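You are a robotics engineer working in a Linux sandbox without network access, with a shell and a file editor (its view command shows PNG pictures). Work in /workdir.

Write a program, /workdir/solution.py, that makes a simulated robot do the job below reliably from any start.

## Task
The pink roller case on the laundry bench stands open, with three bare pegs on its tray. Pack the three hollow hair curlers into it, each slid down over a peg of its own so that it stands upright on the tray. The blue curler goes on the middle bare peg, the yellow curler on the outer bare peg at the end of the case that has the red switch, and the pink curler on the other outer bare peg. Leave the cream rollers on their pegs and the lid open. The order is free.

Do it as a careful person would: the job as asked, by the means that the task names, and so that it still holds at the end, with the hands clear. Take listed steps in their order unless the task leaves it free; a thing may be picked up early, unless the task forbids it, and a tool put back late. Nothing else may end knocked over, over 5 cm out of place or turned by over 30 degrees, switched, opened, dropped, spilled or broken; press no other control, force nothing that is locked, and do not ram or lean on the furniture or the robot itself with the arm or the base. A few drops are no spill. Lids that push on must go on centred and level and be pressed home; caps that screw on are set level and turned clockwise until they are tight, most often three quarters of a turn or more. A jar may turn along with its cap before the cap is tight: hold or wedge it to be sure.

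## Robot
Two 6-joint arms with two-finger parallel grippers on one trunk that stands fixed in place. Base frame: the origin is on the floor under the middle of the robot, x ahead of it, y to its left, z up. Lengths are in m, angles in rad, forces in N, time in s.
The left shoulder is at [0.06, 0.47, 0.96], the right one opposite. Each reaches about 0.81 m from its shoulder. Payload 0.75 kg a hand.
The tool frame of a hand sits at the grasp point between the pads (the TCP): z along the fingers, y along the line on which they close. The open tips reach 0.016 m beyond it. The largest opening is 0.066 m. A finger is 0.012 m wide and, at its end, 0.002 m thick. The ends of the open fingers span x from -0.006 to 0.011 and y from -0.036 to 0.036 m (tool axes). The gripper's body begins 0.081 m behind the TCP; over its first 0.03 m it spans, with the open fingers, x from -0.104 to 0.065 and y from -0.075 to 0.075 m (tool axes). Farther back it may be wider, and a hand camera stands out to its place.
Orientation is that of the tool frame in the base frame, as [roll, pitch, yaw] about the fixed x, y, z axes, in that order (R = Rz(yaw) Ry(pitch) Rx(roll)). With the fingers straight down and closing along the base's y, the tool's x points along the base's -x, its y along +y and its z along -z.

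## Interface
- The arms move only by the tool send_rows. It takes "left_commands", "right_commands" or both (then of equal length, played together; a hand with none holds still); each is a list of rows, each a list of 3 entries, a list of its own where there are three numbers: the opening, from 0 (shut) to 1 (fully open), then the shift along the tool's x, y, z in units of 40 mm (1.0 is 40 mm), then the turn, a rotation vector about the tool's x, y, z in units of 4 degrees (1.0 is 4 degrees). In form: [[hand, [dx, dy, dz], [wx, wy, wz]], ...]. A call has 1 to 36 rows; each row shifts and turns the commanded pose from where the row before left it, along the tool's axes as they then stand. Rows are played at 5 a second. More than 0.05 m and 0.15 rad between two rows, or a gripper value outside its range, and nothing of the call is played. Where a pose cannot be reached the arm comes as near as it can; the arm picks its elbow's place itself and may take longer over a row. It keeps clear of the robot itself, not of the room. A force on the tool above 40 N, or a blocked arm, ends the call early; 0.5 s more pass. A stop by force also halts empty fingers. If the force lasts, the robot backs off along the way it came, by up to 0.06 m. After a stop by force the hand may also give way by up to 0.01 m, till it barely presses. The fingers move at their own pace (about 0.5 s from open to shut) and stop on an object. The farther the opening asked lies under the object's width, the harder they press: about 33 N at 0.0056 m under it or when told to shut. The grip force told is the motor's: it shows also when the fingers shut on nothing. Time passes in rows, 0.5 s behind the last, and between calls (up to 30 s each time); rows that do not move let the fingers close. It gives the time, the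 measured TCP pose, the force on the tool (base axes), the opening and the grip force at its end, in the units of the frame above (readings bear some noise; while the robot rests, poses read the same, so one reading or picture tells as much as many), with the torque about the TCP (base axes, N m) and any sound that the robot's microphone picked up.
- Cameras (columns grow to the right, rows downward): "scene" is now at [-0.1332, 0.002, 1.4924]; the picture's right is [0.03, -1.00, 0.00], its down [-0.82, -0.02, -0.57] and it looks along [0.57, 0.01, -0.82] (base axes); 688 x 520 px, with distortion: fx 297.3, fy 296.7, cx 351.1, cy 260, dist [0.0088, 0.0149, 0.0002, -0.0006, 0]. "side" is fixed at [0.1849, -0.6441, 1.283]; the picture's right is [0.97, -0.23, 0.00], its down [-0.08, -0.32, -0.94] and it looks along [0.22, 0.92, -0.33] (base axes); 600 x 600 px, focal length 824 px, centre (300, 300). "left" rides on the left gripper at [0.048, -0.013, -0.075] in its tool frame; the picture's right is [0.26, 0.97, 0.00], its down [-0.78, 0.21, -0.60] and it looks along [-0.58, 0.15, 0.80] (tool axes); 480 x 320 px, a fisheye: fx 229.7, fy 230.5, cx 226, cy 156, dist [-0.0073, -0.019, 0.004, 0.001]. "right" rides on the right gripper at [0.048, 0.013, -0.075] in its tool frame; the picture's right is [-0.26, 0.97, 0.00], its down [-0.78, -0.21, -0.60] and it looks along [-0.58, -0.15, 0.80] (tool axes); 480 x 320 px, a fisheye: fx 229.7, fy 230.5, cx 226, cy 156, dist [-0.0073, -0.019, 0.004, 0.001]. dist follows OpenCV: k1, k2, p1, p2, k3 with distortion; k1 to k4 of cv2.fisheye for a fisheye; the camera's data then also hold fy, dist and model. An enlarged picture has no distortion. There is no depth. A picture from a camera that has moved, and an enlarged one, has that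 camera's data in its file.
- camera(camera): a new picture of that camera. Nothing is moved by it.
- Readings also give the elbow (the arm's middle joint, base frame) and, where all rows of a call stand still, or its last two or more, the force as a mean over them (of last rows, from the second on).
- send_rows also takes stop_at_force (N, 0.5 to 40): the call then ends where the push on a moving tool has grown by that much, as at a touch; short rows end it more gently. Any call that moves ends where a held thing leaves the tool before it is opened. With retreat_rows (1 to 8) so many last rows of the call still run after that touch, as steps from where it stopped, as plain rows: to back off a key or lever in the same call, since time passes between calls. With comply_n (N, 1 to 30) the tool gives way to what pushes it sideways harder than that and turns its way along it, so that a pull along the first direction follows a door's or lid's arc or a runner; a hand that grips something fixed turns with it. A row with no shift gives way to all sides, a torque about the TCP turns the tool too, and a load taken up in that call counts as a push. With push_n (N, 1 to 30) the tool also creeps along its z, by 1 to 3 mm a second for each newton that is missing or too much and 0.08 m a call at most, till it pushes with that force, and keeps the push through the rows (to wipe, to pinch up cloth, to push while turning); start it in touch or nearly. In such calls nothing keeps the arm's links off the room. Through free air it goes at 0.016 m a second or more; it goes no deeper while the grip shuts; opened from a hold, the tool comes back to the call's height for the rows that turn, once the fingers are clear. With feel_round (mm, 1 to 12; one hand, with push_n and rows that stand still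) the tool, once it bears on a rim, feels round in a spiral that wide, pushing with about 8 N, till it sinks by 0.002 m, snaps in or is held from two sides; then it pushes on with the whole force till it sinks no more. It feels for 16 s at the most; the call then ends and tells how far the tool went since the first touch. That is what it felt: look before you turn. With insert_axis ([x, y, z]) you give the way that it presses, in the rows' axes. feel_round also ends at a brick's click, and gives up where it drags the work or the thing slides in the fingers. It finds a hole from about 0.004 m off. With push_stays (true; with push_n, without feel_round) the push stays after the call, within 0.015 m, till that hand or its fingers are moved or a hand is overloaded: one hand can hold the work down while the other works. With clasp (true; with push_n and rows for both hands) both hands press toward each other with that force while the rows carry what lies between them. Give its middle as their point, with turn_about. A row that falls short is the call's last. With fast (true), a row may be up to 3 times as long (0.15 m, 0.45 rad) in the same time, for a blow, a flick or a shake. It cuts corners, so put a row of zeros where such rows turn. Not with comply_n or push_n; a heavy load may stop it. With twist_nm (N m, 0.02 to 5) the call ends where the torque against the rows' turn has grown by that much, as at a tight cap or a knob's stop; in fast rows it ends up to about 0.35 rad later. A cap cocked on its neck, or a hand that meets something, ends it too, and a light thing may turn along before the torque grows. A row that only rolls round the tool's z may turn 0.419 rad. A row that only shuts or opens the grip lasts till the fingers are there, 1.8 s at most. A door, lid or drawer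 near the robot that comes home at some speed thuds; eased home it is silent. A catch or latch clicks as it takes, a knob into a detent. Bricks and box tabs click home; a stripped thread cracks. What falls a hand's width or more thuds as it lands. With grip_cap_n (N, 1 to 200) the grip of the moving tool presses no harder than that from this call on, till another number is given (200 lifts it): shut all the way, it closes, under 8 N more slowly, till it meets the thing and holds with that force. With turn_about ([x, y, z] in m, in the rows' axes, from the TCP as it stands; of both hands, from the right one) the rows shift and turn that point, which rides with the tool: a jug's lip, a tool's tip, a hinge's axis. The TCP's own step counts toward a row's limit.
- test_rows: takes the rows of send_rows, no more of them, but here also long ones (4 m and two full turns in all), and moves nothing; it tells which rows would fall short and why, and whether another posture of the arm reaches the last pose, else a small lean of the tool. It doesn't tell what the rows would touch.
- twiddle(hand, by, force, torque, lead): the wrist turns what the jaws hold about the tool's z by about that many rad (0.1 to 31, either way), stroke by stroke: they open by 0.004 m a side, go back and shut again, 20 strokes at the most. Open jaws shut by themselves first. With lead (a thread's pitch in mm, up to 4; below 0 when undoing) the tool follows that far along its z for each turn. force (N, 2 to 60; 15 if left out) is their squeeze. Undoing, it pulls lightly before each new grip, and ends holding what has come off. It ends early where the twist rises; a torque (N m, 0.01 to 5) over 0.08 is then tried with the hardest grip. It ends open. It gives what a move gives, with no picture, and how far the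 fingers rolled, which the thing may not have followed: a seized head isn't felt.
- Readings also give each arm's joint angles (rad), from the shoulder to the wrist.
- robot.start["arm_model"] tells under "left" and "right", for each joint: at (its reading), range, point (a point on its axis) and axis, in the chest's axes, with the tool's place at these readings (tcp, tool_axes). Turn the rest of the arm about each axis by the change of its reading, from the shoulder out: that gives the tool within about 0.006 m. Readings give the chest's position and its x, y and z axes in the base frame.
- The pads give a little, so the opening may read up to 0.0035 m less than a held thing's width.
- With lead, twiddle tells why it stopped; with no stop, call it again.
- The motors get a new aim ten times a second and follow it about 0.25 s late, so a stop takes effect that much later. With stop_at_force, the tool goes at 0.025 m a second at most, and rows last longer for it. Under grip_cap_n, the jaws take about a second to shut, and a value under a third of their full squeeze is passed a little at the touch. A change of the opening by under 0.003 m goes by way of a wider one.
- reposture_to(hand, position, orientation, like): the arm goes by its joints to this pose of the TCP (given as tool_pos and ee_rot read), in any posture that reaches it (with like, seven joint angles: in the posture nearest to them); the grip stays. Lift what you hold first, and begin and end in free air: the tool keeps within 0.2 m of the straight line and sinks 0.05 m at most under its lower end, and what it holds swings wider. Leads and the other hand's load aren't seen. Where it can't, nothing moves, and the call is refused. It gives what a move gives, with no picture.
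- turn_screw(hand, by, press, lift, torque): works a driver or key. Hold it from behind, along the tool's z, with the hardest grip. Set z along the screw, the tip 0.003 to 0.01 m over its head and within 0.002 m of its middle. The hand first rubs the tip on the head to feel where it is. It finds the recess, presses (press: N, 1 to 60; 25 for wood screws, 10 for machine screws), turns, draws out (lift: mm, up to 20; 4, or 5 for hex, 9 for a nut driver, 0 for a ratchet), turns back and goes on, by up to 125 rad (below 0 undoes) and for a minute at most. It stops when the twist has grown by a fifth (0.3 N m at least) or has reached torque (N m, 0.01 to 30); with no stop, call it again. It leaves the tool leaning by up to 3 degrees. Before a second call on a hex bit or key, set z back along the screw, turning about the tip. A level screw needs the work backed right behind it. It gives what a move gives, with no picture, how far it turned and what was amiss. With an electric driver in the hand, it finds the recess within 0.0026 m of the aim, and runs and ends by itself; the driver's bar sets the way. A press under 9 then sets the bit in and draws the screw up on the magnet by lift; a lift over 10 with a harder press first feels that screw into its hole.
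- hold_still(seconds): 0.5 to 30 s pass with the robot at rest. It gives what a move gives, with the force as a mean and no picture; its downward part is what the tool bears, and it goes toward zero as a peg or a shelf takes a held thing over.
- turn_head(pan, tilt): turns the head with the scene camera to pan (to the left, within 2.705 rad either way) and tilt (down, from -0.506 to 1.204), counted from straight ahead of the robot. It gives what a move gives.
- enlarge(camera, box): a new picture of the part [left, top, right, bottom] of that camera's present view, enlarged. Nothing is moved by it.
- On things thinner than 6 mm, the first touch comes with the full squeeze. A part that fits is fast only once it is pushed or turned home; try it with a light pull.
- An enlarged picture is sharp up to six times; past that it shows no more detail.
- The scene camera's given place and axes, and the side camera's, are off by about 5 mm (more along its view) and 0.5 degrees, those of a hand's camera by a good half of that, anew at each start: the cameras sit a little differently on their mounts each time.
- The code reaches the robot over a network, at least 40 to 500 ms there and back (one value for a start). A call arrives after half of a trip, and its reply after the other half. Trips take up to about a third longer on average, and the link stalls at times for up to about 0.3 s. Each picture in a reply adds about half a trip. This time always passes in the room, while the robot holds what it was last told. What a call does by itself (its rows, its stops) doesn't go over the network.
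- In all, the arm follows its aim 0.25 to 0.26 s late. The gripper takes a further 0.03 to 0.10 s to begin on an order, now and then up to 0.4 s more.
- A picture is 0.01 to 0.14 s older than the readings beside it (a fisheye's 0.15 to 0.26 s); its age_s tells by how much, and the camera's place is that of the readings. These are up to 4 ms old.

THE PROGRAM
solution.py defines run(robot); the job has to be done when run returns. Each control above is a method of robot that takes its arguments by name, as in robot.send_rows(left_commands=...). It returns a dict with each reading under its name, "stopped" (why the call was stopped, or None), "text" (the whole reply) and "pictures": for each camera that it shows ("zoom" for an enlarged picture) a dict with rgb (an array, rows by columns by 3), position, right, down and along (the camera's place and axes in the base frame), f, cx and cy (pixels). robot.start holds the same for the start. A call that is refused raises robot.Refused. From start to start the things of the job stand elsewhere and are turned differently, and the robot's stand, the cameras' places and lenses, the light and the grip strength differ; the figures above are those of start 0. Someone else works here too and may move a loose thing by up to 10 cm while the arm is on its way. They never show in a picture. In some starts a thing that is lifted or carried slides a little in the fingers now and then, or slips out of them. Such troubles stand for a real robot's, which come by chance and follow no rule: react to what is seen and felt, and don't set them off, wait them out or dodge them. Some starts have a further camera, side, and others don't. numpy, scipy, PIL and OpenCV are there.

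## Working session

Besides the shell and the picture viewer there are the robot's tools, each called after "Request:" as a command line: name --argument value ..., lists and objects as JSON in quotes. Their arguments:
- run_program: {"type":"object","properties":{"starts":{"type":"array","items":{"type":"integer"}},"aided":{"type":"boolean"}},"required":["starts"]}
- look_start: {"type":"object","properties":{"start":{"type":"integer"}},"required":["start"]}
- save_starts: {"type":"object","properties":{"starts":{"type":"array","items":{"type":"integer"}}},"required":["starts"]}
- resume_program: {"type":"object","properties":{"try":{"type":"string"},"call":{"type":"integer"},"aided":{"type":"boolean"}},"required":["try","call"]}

Start 0 reads:
t: 0.0
left_tool_pos: [0.3088, 0.1734, 1.0731]
left_ee_rot: [3.133, -0.007, 3.14]
left_ft_force: [-0.3, -1.2, -0.7]
left_moment: [-0.04, 0.01, -0.02]
left_opening: 0.066
left_finger_force: 0.2
left_joint angles: [0.873, 0.103, 0.0, 1.398, 0.0, 1.651, 0.871]
left_elbow: [0.118, 0.401, 1.252]
right_tool_pos: [0.2713, -0.102, 1.0727]
right_ee_rot: [-3.131, -0.005, -3.14]
right_ft_force: [0.4, -0.3, -0.2]
right_moment: [0.08, -0.03, -0.02]
right_opening: 0.066
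right_finger_force: 0.2
right_joint angles: [1.049, 0.239, 0.0, 1.215, 0.0, 1.7, 1.045]
right_elbow: [0.1241, -0.3579, 1.237]
chest position: [0.0, -0.0001, 0.96]
chest axes: [[1.0, -0.0004, 0.0], [0.0004, 1.0, 0.0], [0.0, 0.0, 1.0]]
head pan, tilt: [0.026, 0.963]
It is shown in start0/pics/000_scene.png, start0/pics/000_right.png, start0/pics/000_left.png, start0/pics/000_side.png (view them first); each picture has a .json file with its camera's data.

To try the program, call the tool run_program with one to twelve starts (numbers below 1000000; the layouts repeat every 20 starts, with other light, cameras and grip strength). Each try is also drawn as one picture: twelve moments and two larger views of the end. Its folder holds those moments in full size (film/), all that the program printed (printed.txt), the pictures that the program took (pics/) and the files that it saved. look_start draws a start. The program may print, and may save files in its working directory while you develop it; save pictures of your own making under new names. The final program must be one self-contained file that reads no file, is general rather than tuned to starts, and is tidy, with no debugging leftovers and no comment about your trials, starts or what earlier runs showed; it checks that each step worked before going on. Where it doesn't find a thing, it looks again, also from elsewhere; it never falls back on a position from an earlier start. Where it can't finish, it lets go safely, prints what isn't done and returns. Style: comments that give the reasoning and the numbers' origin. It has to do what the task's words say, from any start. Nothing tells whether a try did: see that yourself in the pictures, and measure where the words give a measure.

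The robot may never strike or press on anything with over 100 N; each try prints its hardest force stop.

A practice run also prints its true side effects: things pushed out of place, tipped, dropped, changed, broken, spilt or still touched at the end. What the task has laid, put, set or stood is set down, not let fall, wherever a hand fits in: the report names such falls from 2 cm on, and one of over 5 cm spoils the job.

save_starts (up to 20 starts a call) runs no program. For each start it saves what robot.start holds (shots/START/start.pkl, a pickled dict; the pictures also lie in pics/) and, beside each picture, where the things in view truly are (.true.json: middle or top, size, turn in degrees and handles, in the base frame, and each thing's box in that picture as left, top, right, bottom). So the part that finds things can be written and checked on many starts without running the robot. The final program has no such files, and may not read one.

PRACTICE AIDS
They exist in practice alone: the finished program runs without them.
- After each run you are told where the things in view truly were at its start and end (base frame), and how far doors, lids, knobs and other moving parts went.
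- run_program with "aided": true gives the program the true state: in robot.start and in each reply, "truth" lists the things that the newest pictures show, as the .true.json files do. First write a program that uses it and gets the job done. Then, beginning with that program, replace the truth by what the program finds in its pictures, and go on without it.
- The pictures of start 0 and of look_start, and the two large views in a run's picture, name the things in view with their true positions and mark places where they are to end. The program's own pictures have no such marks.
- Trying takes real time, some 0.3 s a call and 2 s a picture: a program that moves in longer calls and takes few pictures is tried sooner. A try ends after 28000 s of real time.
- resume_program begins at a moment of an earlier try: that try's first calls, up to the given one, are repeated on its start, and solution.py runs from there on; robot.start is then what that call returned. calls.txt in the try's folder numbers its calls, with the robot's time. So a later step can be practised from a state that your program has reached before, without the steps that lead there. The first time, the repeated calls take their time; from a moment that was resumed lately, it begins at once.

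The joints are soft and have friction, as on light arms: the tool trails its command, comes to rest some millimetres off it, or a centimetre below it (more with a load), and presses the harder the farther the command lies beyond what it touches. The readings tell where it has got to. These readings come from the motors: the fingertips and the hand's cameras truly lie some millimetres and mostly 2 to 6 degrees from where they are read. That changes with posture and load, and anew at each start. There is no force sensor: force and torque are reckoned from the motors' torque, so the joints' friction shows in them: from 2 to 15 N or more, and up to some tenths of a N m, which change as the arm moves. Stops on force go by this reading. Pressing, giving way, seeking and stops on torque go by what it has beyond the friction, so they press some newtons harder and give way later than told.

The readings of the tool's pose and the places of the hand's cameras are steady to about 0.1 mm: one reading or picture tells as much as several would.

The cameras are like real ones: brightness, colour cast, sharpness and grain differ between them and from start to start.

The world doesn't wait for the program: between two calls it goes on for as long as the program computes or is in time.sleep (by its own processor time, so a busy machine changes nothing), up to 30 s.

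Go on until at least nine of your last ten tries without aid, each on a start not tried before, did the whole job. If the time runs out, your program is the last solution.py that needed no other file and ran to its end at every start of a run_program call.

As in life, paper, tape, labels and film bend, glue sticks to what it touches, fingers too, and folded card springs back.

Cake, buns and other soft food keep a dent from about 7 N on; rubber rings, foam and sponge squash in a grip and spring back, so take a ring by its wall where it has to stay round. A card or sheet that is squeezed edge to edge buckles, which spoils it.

```bash
cd /workdir; ls -laR . | head -60; cat start0/pics/*.json; nproc; free -g; python3 -V
```

```text
.:
total 16
drwxr-xr-x  4 agent agent 4096 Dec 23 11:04 .
drwxr-xr-x 22 root  root  4096 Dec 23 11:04 ..
drwxr-xr-x  2 agent agent 4096 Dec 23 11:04 pics
drwxr-xr-x  3 agent agent 4096 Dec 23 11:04 start0

./pics:
total 8
drwxr-xr-x 2 agent agent 4096 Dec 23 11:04 .
drwxr-xr-x 4 agent agent 4096 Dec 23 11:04 ..

./start0:
total 12
drwxr-xr-x 3 agent agent 4096 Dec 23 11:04 .
drwxr-xr-x 4 agent agent 4096 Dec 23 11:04 ..
drwxr-xr-x 2 agent agent 4096 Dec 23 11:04 pics

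./start0/pics:
total 1508
drwxr-xr-x 2 agent agent   4096 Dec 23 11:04 .
drwxr-xr-x 3 agent agent   4096 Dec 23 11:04 ..
-rw-r--r-- 1 agent agent    271 Jan  1  1970 000_left.json
-rw-r--r-- 1 agent agent 236752 Jan  1  1970 000_left.png
-rw-r--r-- 1 agent agent    274 Jan  1  1970 000_right.json
-rw-r--r-- 1 agent agent 251908 Jan  1  1970 000_right.png
-rw-r--r-- 1 agent agent    273 Jan  1  1970 000_scene.json
-rw-r--r-- 1 agent agent 448043 Jan  1  1970 000_scene.png
-rw-r--r-- 1 agent agent    198 Jan  1  1970 000_side.json
-rw-r--r-- 1 agent agent 574839 Jan  1  1970 000_side.png
{"position": [0.2615, 0.1593, 1.1472], "right": [-0.2543, 0.9671, 0.0108], "down": [0.7801, 0.1985, 0.5932], "along": [0.5716, 0.1593, -0.805], "f": 229.7, "cx": 226.0, "cy": 156.0, "fy": 230.5, "dist": [-0.0073, -0.019, 0.004, 0.001], "model": "fisheye", "age_s": 0.248}{"position": [0.2241, -0.0892, 1.1463], "right": [0.2543, 0.9671, -0.0108], "down": [0.7791, -0.1983, 0.5948], "along": [0.573, -0.1597, -0.8038], "f": 229.7, "cx": 226.0, "cy": 156.0, "fy": 230.5, "dist": [-0.0073, -0.019, 0.004, 0.001], "model": "fisheye", "age_s": 0.195}{"position": [-0.1332, 0.002, 1.4924], "right": [0.0253, -0.9997, 0.0], "down": [-0.8212, -0.0208, -0.5702], "along": [0.57, 0.0144, -0.8215], "f": 297.3, "cx": 351.1, "cy": 260.0, "fy": 296.7, "dist": [0.0088, 0.0149, 0.0002, -0.0006, 0], "model": "radial", "age_s": 0.04}{"position": [0.1849, -0.6441, 1.283], "right": [0.9732, -0.2302, 0.0], "down": [-0.0763, -0.3228, -0.9434], "along": [0.2171, 0.9181, -0.3317], "f": 824.2, "cx": 300.0, "cy": 300.0, "age_s": 0.065}2
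               total        used        free      shared  buff/cache   available
Mem:               3           0           3           0           0           3
Swap:              0           0           0
Python 3.13.15
```

View /workdir/start0/pics/000_scene.png

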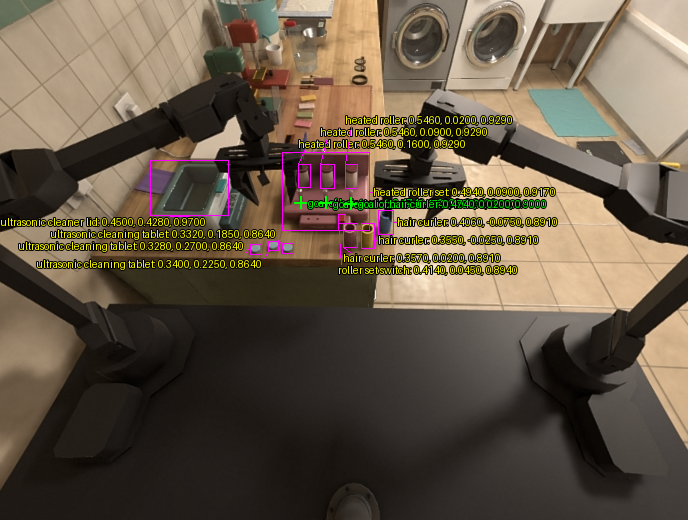

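View /workdir/start0/pics/000_right.png

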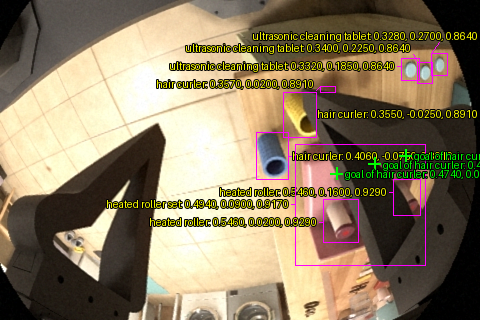

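View /workdir/start0/pics/000_left.png

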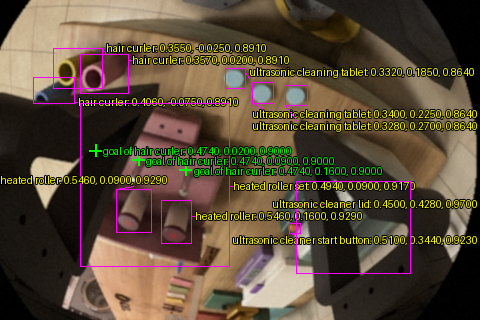

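View /workdir/start0/pics/000_side.png

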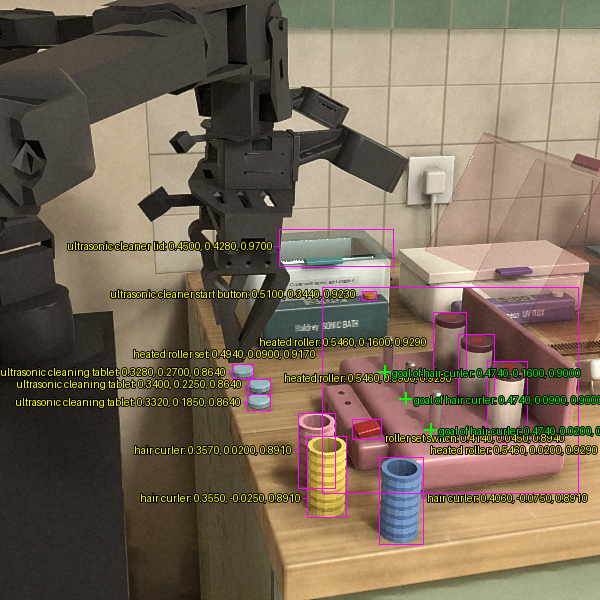

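Request:
save_starts --starts '[0,1,2,3,4,5,6,7,8,9,10,11,12,13,14,15,16,17,18,19]'

```text
shots/0: start.pkl, pics/000_scene.true.json, pics/000_right.true.json, pics/000_left.true.json, pics/000_side.true.json
shots/1: start.pkl, pics/000_scene.true.json, pics/000_right.true.json, pics/000_left.true.json, pics/000_side.true.json
shots/2: start.pkl, pics/000_scene.true.json, pics/000_right.true.json, pics/000_left.true.json, pics/000_side.true.json
shots/3: start.pkl, pics/000_scene.true.json, pics/000_right.true.json, pics/000_left.true.json, pics/000_side.true.json
shots/4: start.pkl, pics/000_scene.true.json, pics/000_right.true.json, pics/000_left.true.json, pics/000_side.true.json
shots/5: start.pkl, pics/000_scene.true.json, pics/000_right.true.json, pics/000_left.true.json, pics/000_side.true.json
shots/6: start.pkl, pics/000_scene.true.json, pics/000_right.true.json, pics/000_left.true.json, pics/000_side.true.json
shots/7: start.pkl, pics/000_scene.true.json, pics/000_right.true.json, pics/000_left.true.json, pics/000_side.true.json
shots/8: start.pkl, pics/000_scene.true.json, pics/000_right.true.json, pics/000_left.true.json, pics/000_side.true.json
shots/9: start.pkl, pics/000_scene.true.json, pics/000_right.true.json, pics/000_left.true.json, pics/000_side.true.json
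shots/10: start.pkl, pics/000_scene.true.json, pics/000_right.true.json, pics/000_left.true.json, pics/000_side.true.json
shots/11: start.pkl, pics/000_scene.true.json, pics/000_right.true.json, pics/000_left.true.json, pics/000_side.true.json
shots/12: start.pkl, pics/000_scene.true.json, pics/000_right.true.json, pics/000_left.true.json, pics/000_side.true.json
shots/13: start.pkl, pics/000_scene.true.json, pics/000_right.true.json, pics/000_left.true.json, pics/000_side.true.json
shots/14: start.pkl, pics/000_scene.true.json, pics/000_right.true.json, pics/000_left.true.json, pics/000_side.true.json
shots/15: start.pkl, pics/000_scene.true.json, pics/000_right.true.json, pics/000_left.true.json, pics/000_side.true.json
shots/16: start.pkl, pics/000_scene.true.json, pics/000_right.true.json, pics/000_left.true.json, pics/000_side.true.json
shots/17: start.pkl, pics/000_scene.true.json, pics/000_right.true.json, pics/000_left.true.json, pics/000_side.true.json
shots/18: start.pkl, pics/000_scene.true.json, pics/000_right.true.json, pics/000_left.true.json, pics/000_side.true.json
shots/19: start.pkl, pics/000_scene.true.json, pics/000_right.true.json, pics/000_left.true.json, pics/000_side.true.json
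```

```bash
cd /workdir; ls shots/0 shots/0/pics shots/1/pics; cat shots/0/pics/000_scene.true.json; echo; python3 -c "
import pickle,pprint
s=pickle.load(open('shots/0/start.pkl','rb'))
for k,v in s.items():
    if k=='pictures':
        for c,p in v.items(): print(c,{a:(b if a!='rgb' else b.shape) for a,b in p.items()})
    else: print(repr(k),':',v)
"; pip list 2>/dev/null
```

```text
shots/0:
pics
start.pkl

shots/0/pics:
000_left.json
000_left.png
000_left.true.json
000_right.json
000_right.png
000_right.true.json
000_scene.json
000_scene.png
000_scene.true.json
000_side.json
000_side.png
000_side.true.json

shots/1/pics:
000_left.json
000_left.png
000_left.true.json
000_right.json
000_right.png
000_right.true.json
000_scene.json
000_scene.png
000_scene.true.json
000_side.json
000_side.png
000_side.true.json
{"time_s": 0.0, "things": [{"name": "hair curler", "centre": [0.357, 0.02, 0.891], "size": [0.034, 0.029, 0.062], "yaw": 177.0, "tilt": 0, "foot_top_z": [0.86, 0.922], "box": [343, 223, 357, 247]}, {"name": "front left roller peg", "top": [0.474, 0.16, 0.9], "size": [0.038, 0.038], "yaw": -90.0}, {"name": "hair curler", "centre": [0.406, -0.075, 0.891], "size": [0.034, 0.029, 0.062], "yaw": -163.0, "tilt": 0, "foot_top_z": [0.86, 0.922], "box": [378, 210, 393, 234]}, {"name": "front middle roller peg", "top": [0.474, 0.09, 0.9], "size": [0.038, 0.038], "yaw": -90.0}, {"name": "hair curler", "centre": [0.355, -0.025, 0.891], "size": [0.034, 0.029, 0.062], "yaw": -174.0, "tilt": 0, "foot_top_z": [0.86, 0.922], "box": [361, 223, 374, 248]}, {"name": "front right roller peg", "top": [0.474, 0.02, 0.9], "size": [0.038, 0.038], "yaw": -90.0}, {"name": "ultrasonic cleaning tablet", "centre": [0.332, 0.185, 0.864], "size": [0.026, 0.026, 0.009], "yaw": 180.0, "tilt":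 0, "foot_top_z": [0.86, 0.869], "box": [282, 243, 293, 253]}, {"name": "ultrasonic cleaning tablet", "centre": [0.34, 0.225, 0.864], "size": [0.026, 0.026, 0.009], "yaw": 180.0, "tilt": 0, "foot_top_z": [0.86, 0.869], "box": [268, 241, 278, 250]}, {"name": "ultrasonic cleaning tablet", "centre": [0.328, 0.27, 0.864], "size": [0.026, 0.026, 0.009], "yaw": 180.0, "tilt": 0, "foot_top_z": [0.86, 0.869], "box": [250, 244, 261, 254]}, {"name": "roller set switch", "centre": [0.414, 0.045, 0.894], "handles": [[0.414, 0.045, 0.898]], "moves": "turns", "axis": [0.0, 1.0, 0.0], "pivot": [0.414, 0.045, 0.893], "now": -0.0, "shut_open": [0.0, 20.0], "box": [338, 214, 345, 223]}, {"name": "heated roller", "centre": [0.546, 0.16, 0.929], "size": [0.034, 0.034, 0.058], "yaw": -90.0, "tilt": 0, "foot_top_z": [0.9, 0.958], "box": [298, 164, 310, 187]}, {"name": "heated roller set", "centre": [0.494, 0.09, 0.917], "size": [0.24, 0.192, 0.115], "yaw": -90.0, "tilt": 0, "foot_top_z": [0.86, 0.975], "box": [282, 152, 369, 230]}, {"name": "heated roller", "centre": [0.546, 0.09, 0.929], "size": [0.034, 0.034, 0.058], "yaw": -90.0, "tilt": 0, "foot_top_z": [0.9, 0.958], "box": [320, 164, 334, 188]}, {"name": "ultrasonic cleaner start button", "centre": [0.51, 0.344, 0.923], "handles": [[0.51, 0.344, 0.926]], "moves": "slides", "axis": [0.0, 0.0, -1.0], "now": -0.0, "shut_open": [0.0, 0.003]}, {"name": "ultrasonic cleaner lid", "centre": [0.45, 0.428, 0.97], "handles": [[0.45, 0.35, 0.972]], "moves": "turns", "axis": [-1.0, 0.0, 0.0], "pivot": [0.45, 0.5, 0.967], "now": -0.0, "shut_open": [0.0, 105.0], "box": [150, 160, 228, 215]}, {"name": "heated roller", "centre": [0.546, 0.02, 0.929], "size": [0.034, 0.034, 0.058], "yaw": -90.0, "tilt": 0, "foot_top_z": [0.9, 0.958], "box": [345, 164, 357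, 188]}]}
'stopped' : None
'text' : t: 0.0
left_tool_pos: [0.3088, 0.1734, 1.0731]
left_ee_rot: [3.133, -0.007, 3.14]
left_ft_force: [-0.3, -1.2, -0.7]
left_moment: [-0.04, 0.01, -0.02]
left_opening: 0.066
left_finger_force: 0.2
left_joint angles: [0.873, 0.103, 0.0, 1.398, 0.0, 1.651, 0.871]
left_elbow: [0.118, 0.401, 1.252]
right_tool_pos: [0.2713, -0.102, 1.0727]
right_ee_rot: [-3.131, -0.005, -3.14]
right_ft_force: [0.4, -0.3, -0.2]
right_moment: [0.08, -0.03, -0.02]
right_opening: 0.066
right_finger_force: 0.2
right_joint angles: [1.049, 0.239, 0.0, 1.215, 0.0, 1.7, 1.045]
right_elbow: [0.1241, -0.3579, 1.237]
chest position: [0.0, -0.0001, 0.96]
chest axes: [[1.0, -0.0004, 0.0], [0.0004, 1.0, 0.0], [0.0, 0.0, 1.0]]
head pan, tilt: [0.026, 0.963]
't' : 0.0
'left_tool_pos' : [0.3088, 0.1734, 1.0731]
'left_ee_rot' : [3.133, -0.007, 3.14]
'left_ft_force' : [-0.3, -1.2, -0.7]
'left_moment' : [-0.04, 0.01, -0.02]
'left_opening' : 0.066
'left_finger_force' : 0.2
'left_joint angles' : [0.873, 0.103, 0.0, 1.398, 0.0, 1.651, 0.871]
'left_elbow' : [0.118, 0.401, 1.252]
'right_tool_pos' : [0.2713, -0.102, 1.0727]
'right_ee_rot' : [-3.131, -0.005, -3.14]
'right_ft_force' : [0.4, -0.3, -0.2]
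'right_moment' : [0.08, -0.03, -0.02]
'right_opening' : 0.066
'right_finger_force' : 0.2
'right_joint angles' : [1.049, 0.239, 0.0, 1.215, 0.0, 1.7, 1.045]
'right_elbow' : [0.1241, -0.3579, 1.237]
'chest position' : [0.0, -0.0001, 0.96]
'chest axes' : [[1.0, -0.0004, 0.0], [0.0004, 1.0, 0.0], [0.0, 0.0, 1.0]]
'head pan, tilt' : [0.026, 0.963]
scene {'position': array([-0.1332,  0.002 ,  1.4924]), 'right': array([ 0.0253, -0.9997,  0.    ]), 'down': array([-0.8212, -0.0208, -0.5702]), 'along': array([ 0.57  ,  0.0144, -0.8215]), 'f': 297.3, 'cx': 351.1, 'cy': 260.0, 'fy': 296.7, 'dist': array([ 0.0088,  0.0149,  0.0002, -0.0006,  0.    ]), 'model': 'radial', 'age_s': 0.04, 'rgb': (520, 688, 3)}
right {'position': array([ 0.2241, -0.0892,  1.1463]), 'right': array([ 0.2543,  0.9671, -0.0108]), 'down': array([ 0.7791, -0.1983,  0.5948]), 'along': array([ 0.573 , -0.1597, -0.8038]), 'f': 229.7, 'cx': 226.0, 'cy': 156.0, 'fy': 230.5, 'dist': array([-0.0073, -0.019 ,  0.004 ,  0.001 ]), 'model': 'fisheye', 'age_s': 0.195, 'rgb': (320, 480, 3)}
left {'position': array([0.2615, 0.1593, 1.1472]), 'right': array([-0.2543,  0.9671,  0.0108]), 'down': array([0.7801, 0.1985, 0.5932]), 'along': array([ 0.5716,  0.1593, -0.805 ]), 'f': 229.7, 'cx': 226.0, 'cy': 156.0, 'fy': 230.5, 'dist': array([-0.0073, -0.019 ,  0.004 ,  0.001 ]), 'model': 'fisheye', 'age_s': 0.248, 'rgb': (320, 480, 3)}
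side {'position': array([ 0.1849, -0.6441,  1.283 ]), 'right': array([ 0.9732, -0.2302,  0.    ]), 'down': array([-0.0763, -0.3228, -0.9434]), 'along': array([ 0.2171,  0.9181, -0.3317]), 'f': 824.2, 'cx': 300.0, 'cy': 300.0, 'age_s': 0.065, 'rgb': (600, 600, 3)}
'arm_model' : {'left': {'at': [0.87284, 0.1035, 0.0, 1.39871, 0.00035, 1.65178, 0.87092], 'range': [[-3.05433, 3.05433], [-1.81514, 1.22173], [0.0, 0.0], [0.03491, 3.10669], [-3.05433, 3.05433], [-1.8326, 2.19911], [-3.05433, 3.05433]], 'point': [[0.06, 0.47, -0.048], [0.06, 0.47, 0.0], [0.06, 0.47, 0.0], [0.118, 0.4009, 0.2922], [0.2462, 0.248, 0.3059], [0.3103, 0.1716, 0.3128], [0.3095, 0.1725, 0.2081]], 'axis': [[0.0, 0.0, -1.0], [0.7661, 0.6427, 0.0], [0.0, 0.0, 0.0], [0.7661, 0.6427, 0.0], [-0.6412, 0.7643, -0.0686], [0.7662, 0.6427, -0.0003], [0.0082, -0.0093, 0.9999]], 'slides': [False, False, False, False, False, False, False], 'tcp': [0.3088, 0.1734, 0.1131], 'tool_axes': [[-1.0, 0.001, 0.0074], [0.0011, 1.0, 0.0093], [-0.0074, 0.0093, -0.9999]]}, 'right': {'at': [1.04929, 0.23876, 0.0, 1.2151, 0.00052, 1.69943, 1.04598], 'range': [[-3.05433, 3.05433], [-1.81514, 1.22173], [0.0, 0.0], [0.03491, 3.10669], [-3.05433, 3.05433], [-1.8326, 2.19911], [-3.05433, 3.05433]], 'point': [[0.06, -0.47, -0.0481], [0.06, -0.47, 0.0], [0.06, -0.47, 0.0], [0.1242, -0.3583, 0.2774], [0.2231, -0.1861, 0.3007], [0.2726, -0.1, 0.3124], [0.272, -0.101, 0.2077]], 'axis': [[0.0, 0.0, 1.0], [-0.867, 0.4982, 0.0], [0.0, 0.0, 0.0], [-0.867, 0.4982, 0.0], [0.4948, 0.8611, 0.1166], [-0.8671, 0.4982, 0.0004], [-0.0062, -0.01, -0.9999]], 'slides': [False, False, False, False, False, False, False], 'tcp': [0.2715, -0.102, 0.1127], 'tool_axes': [[-1.0, -0.0026, 0.0055], [-0.0026, 0.9999, -0.01], [-0.0054, -0.01, -0.9999]]}}
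```

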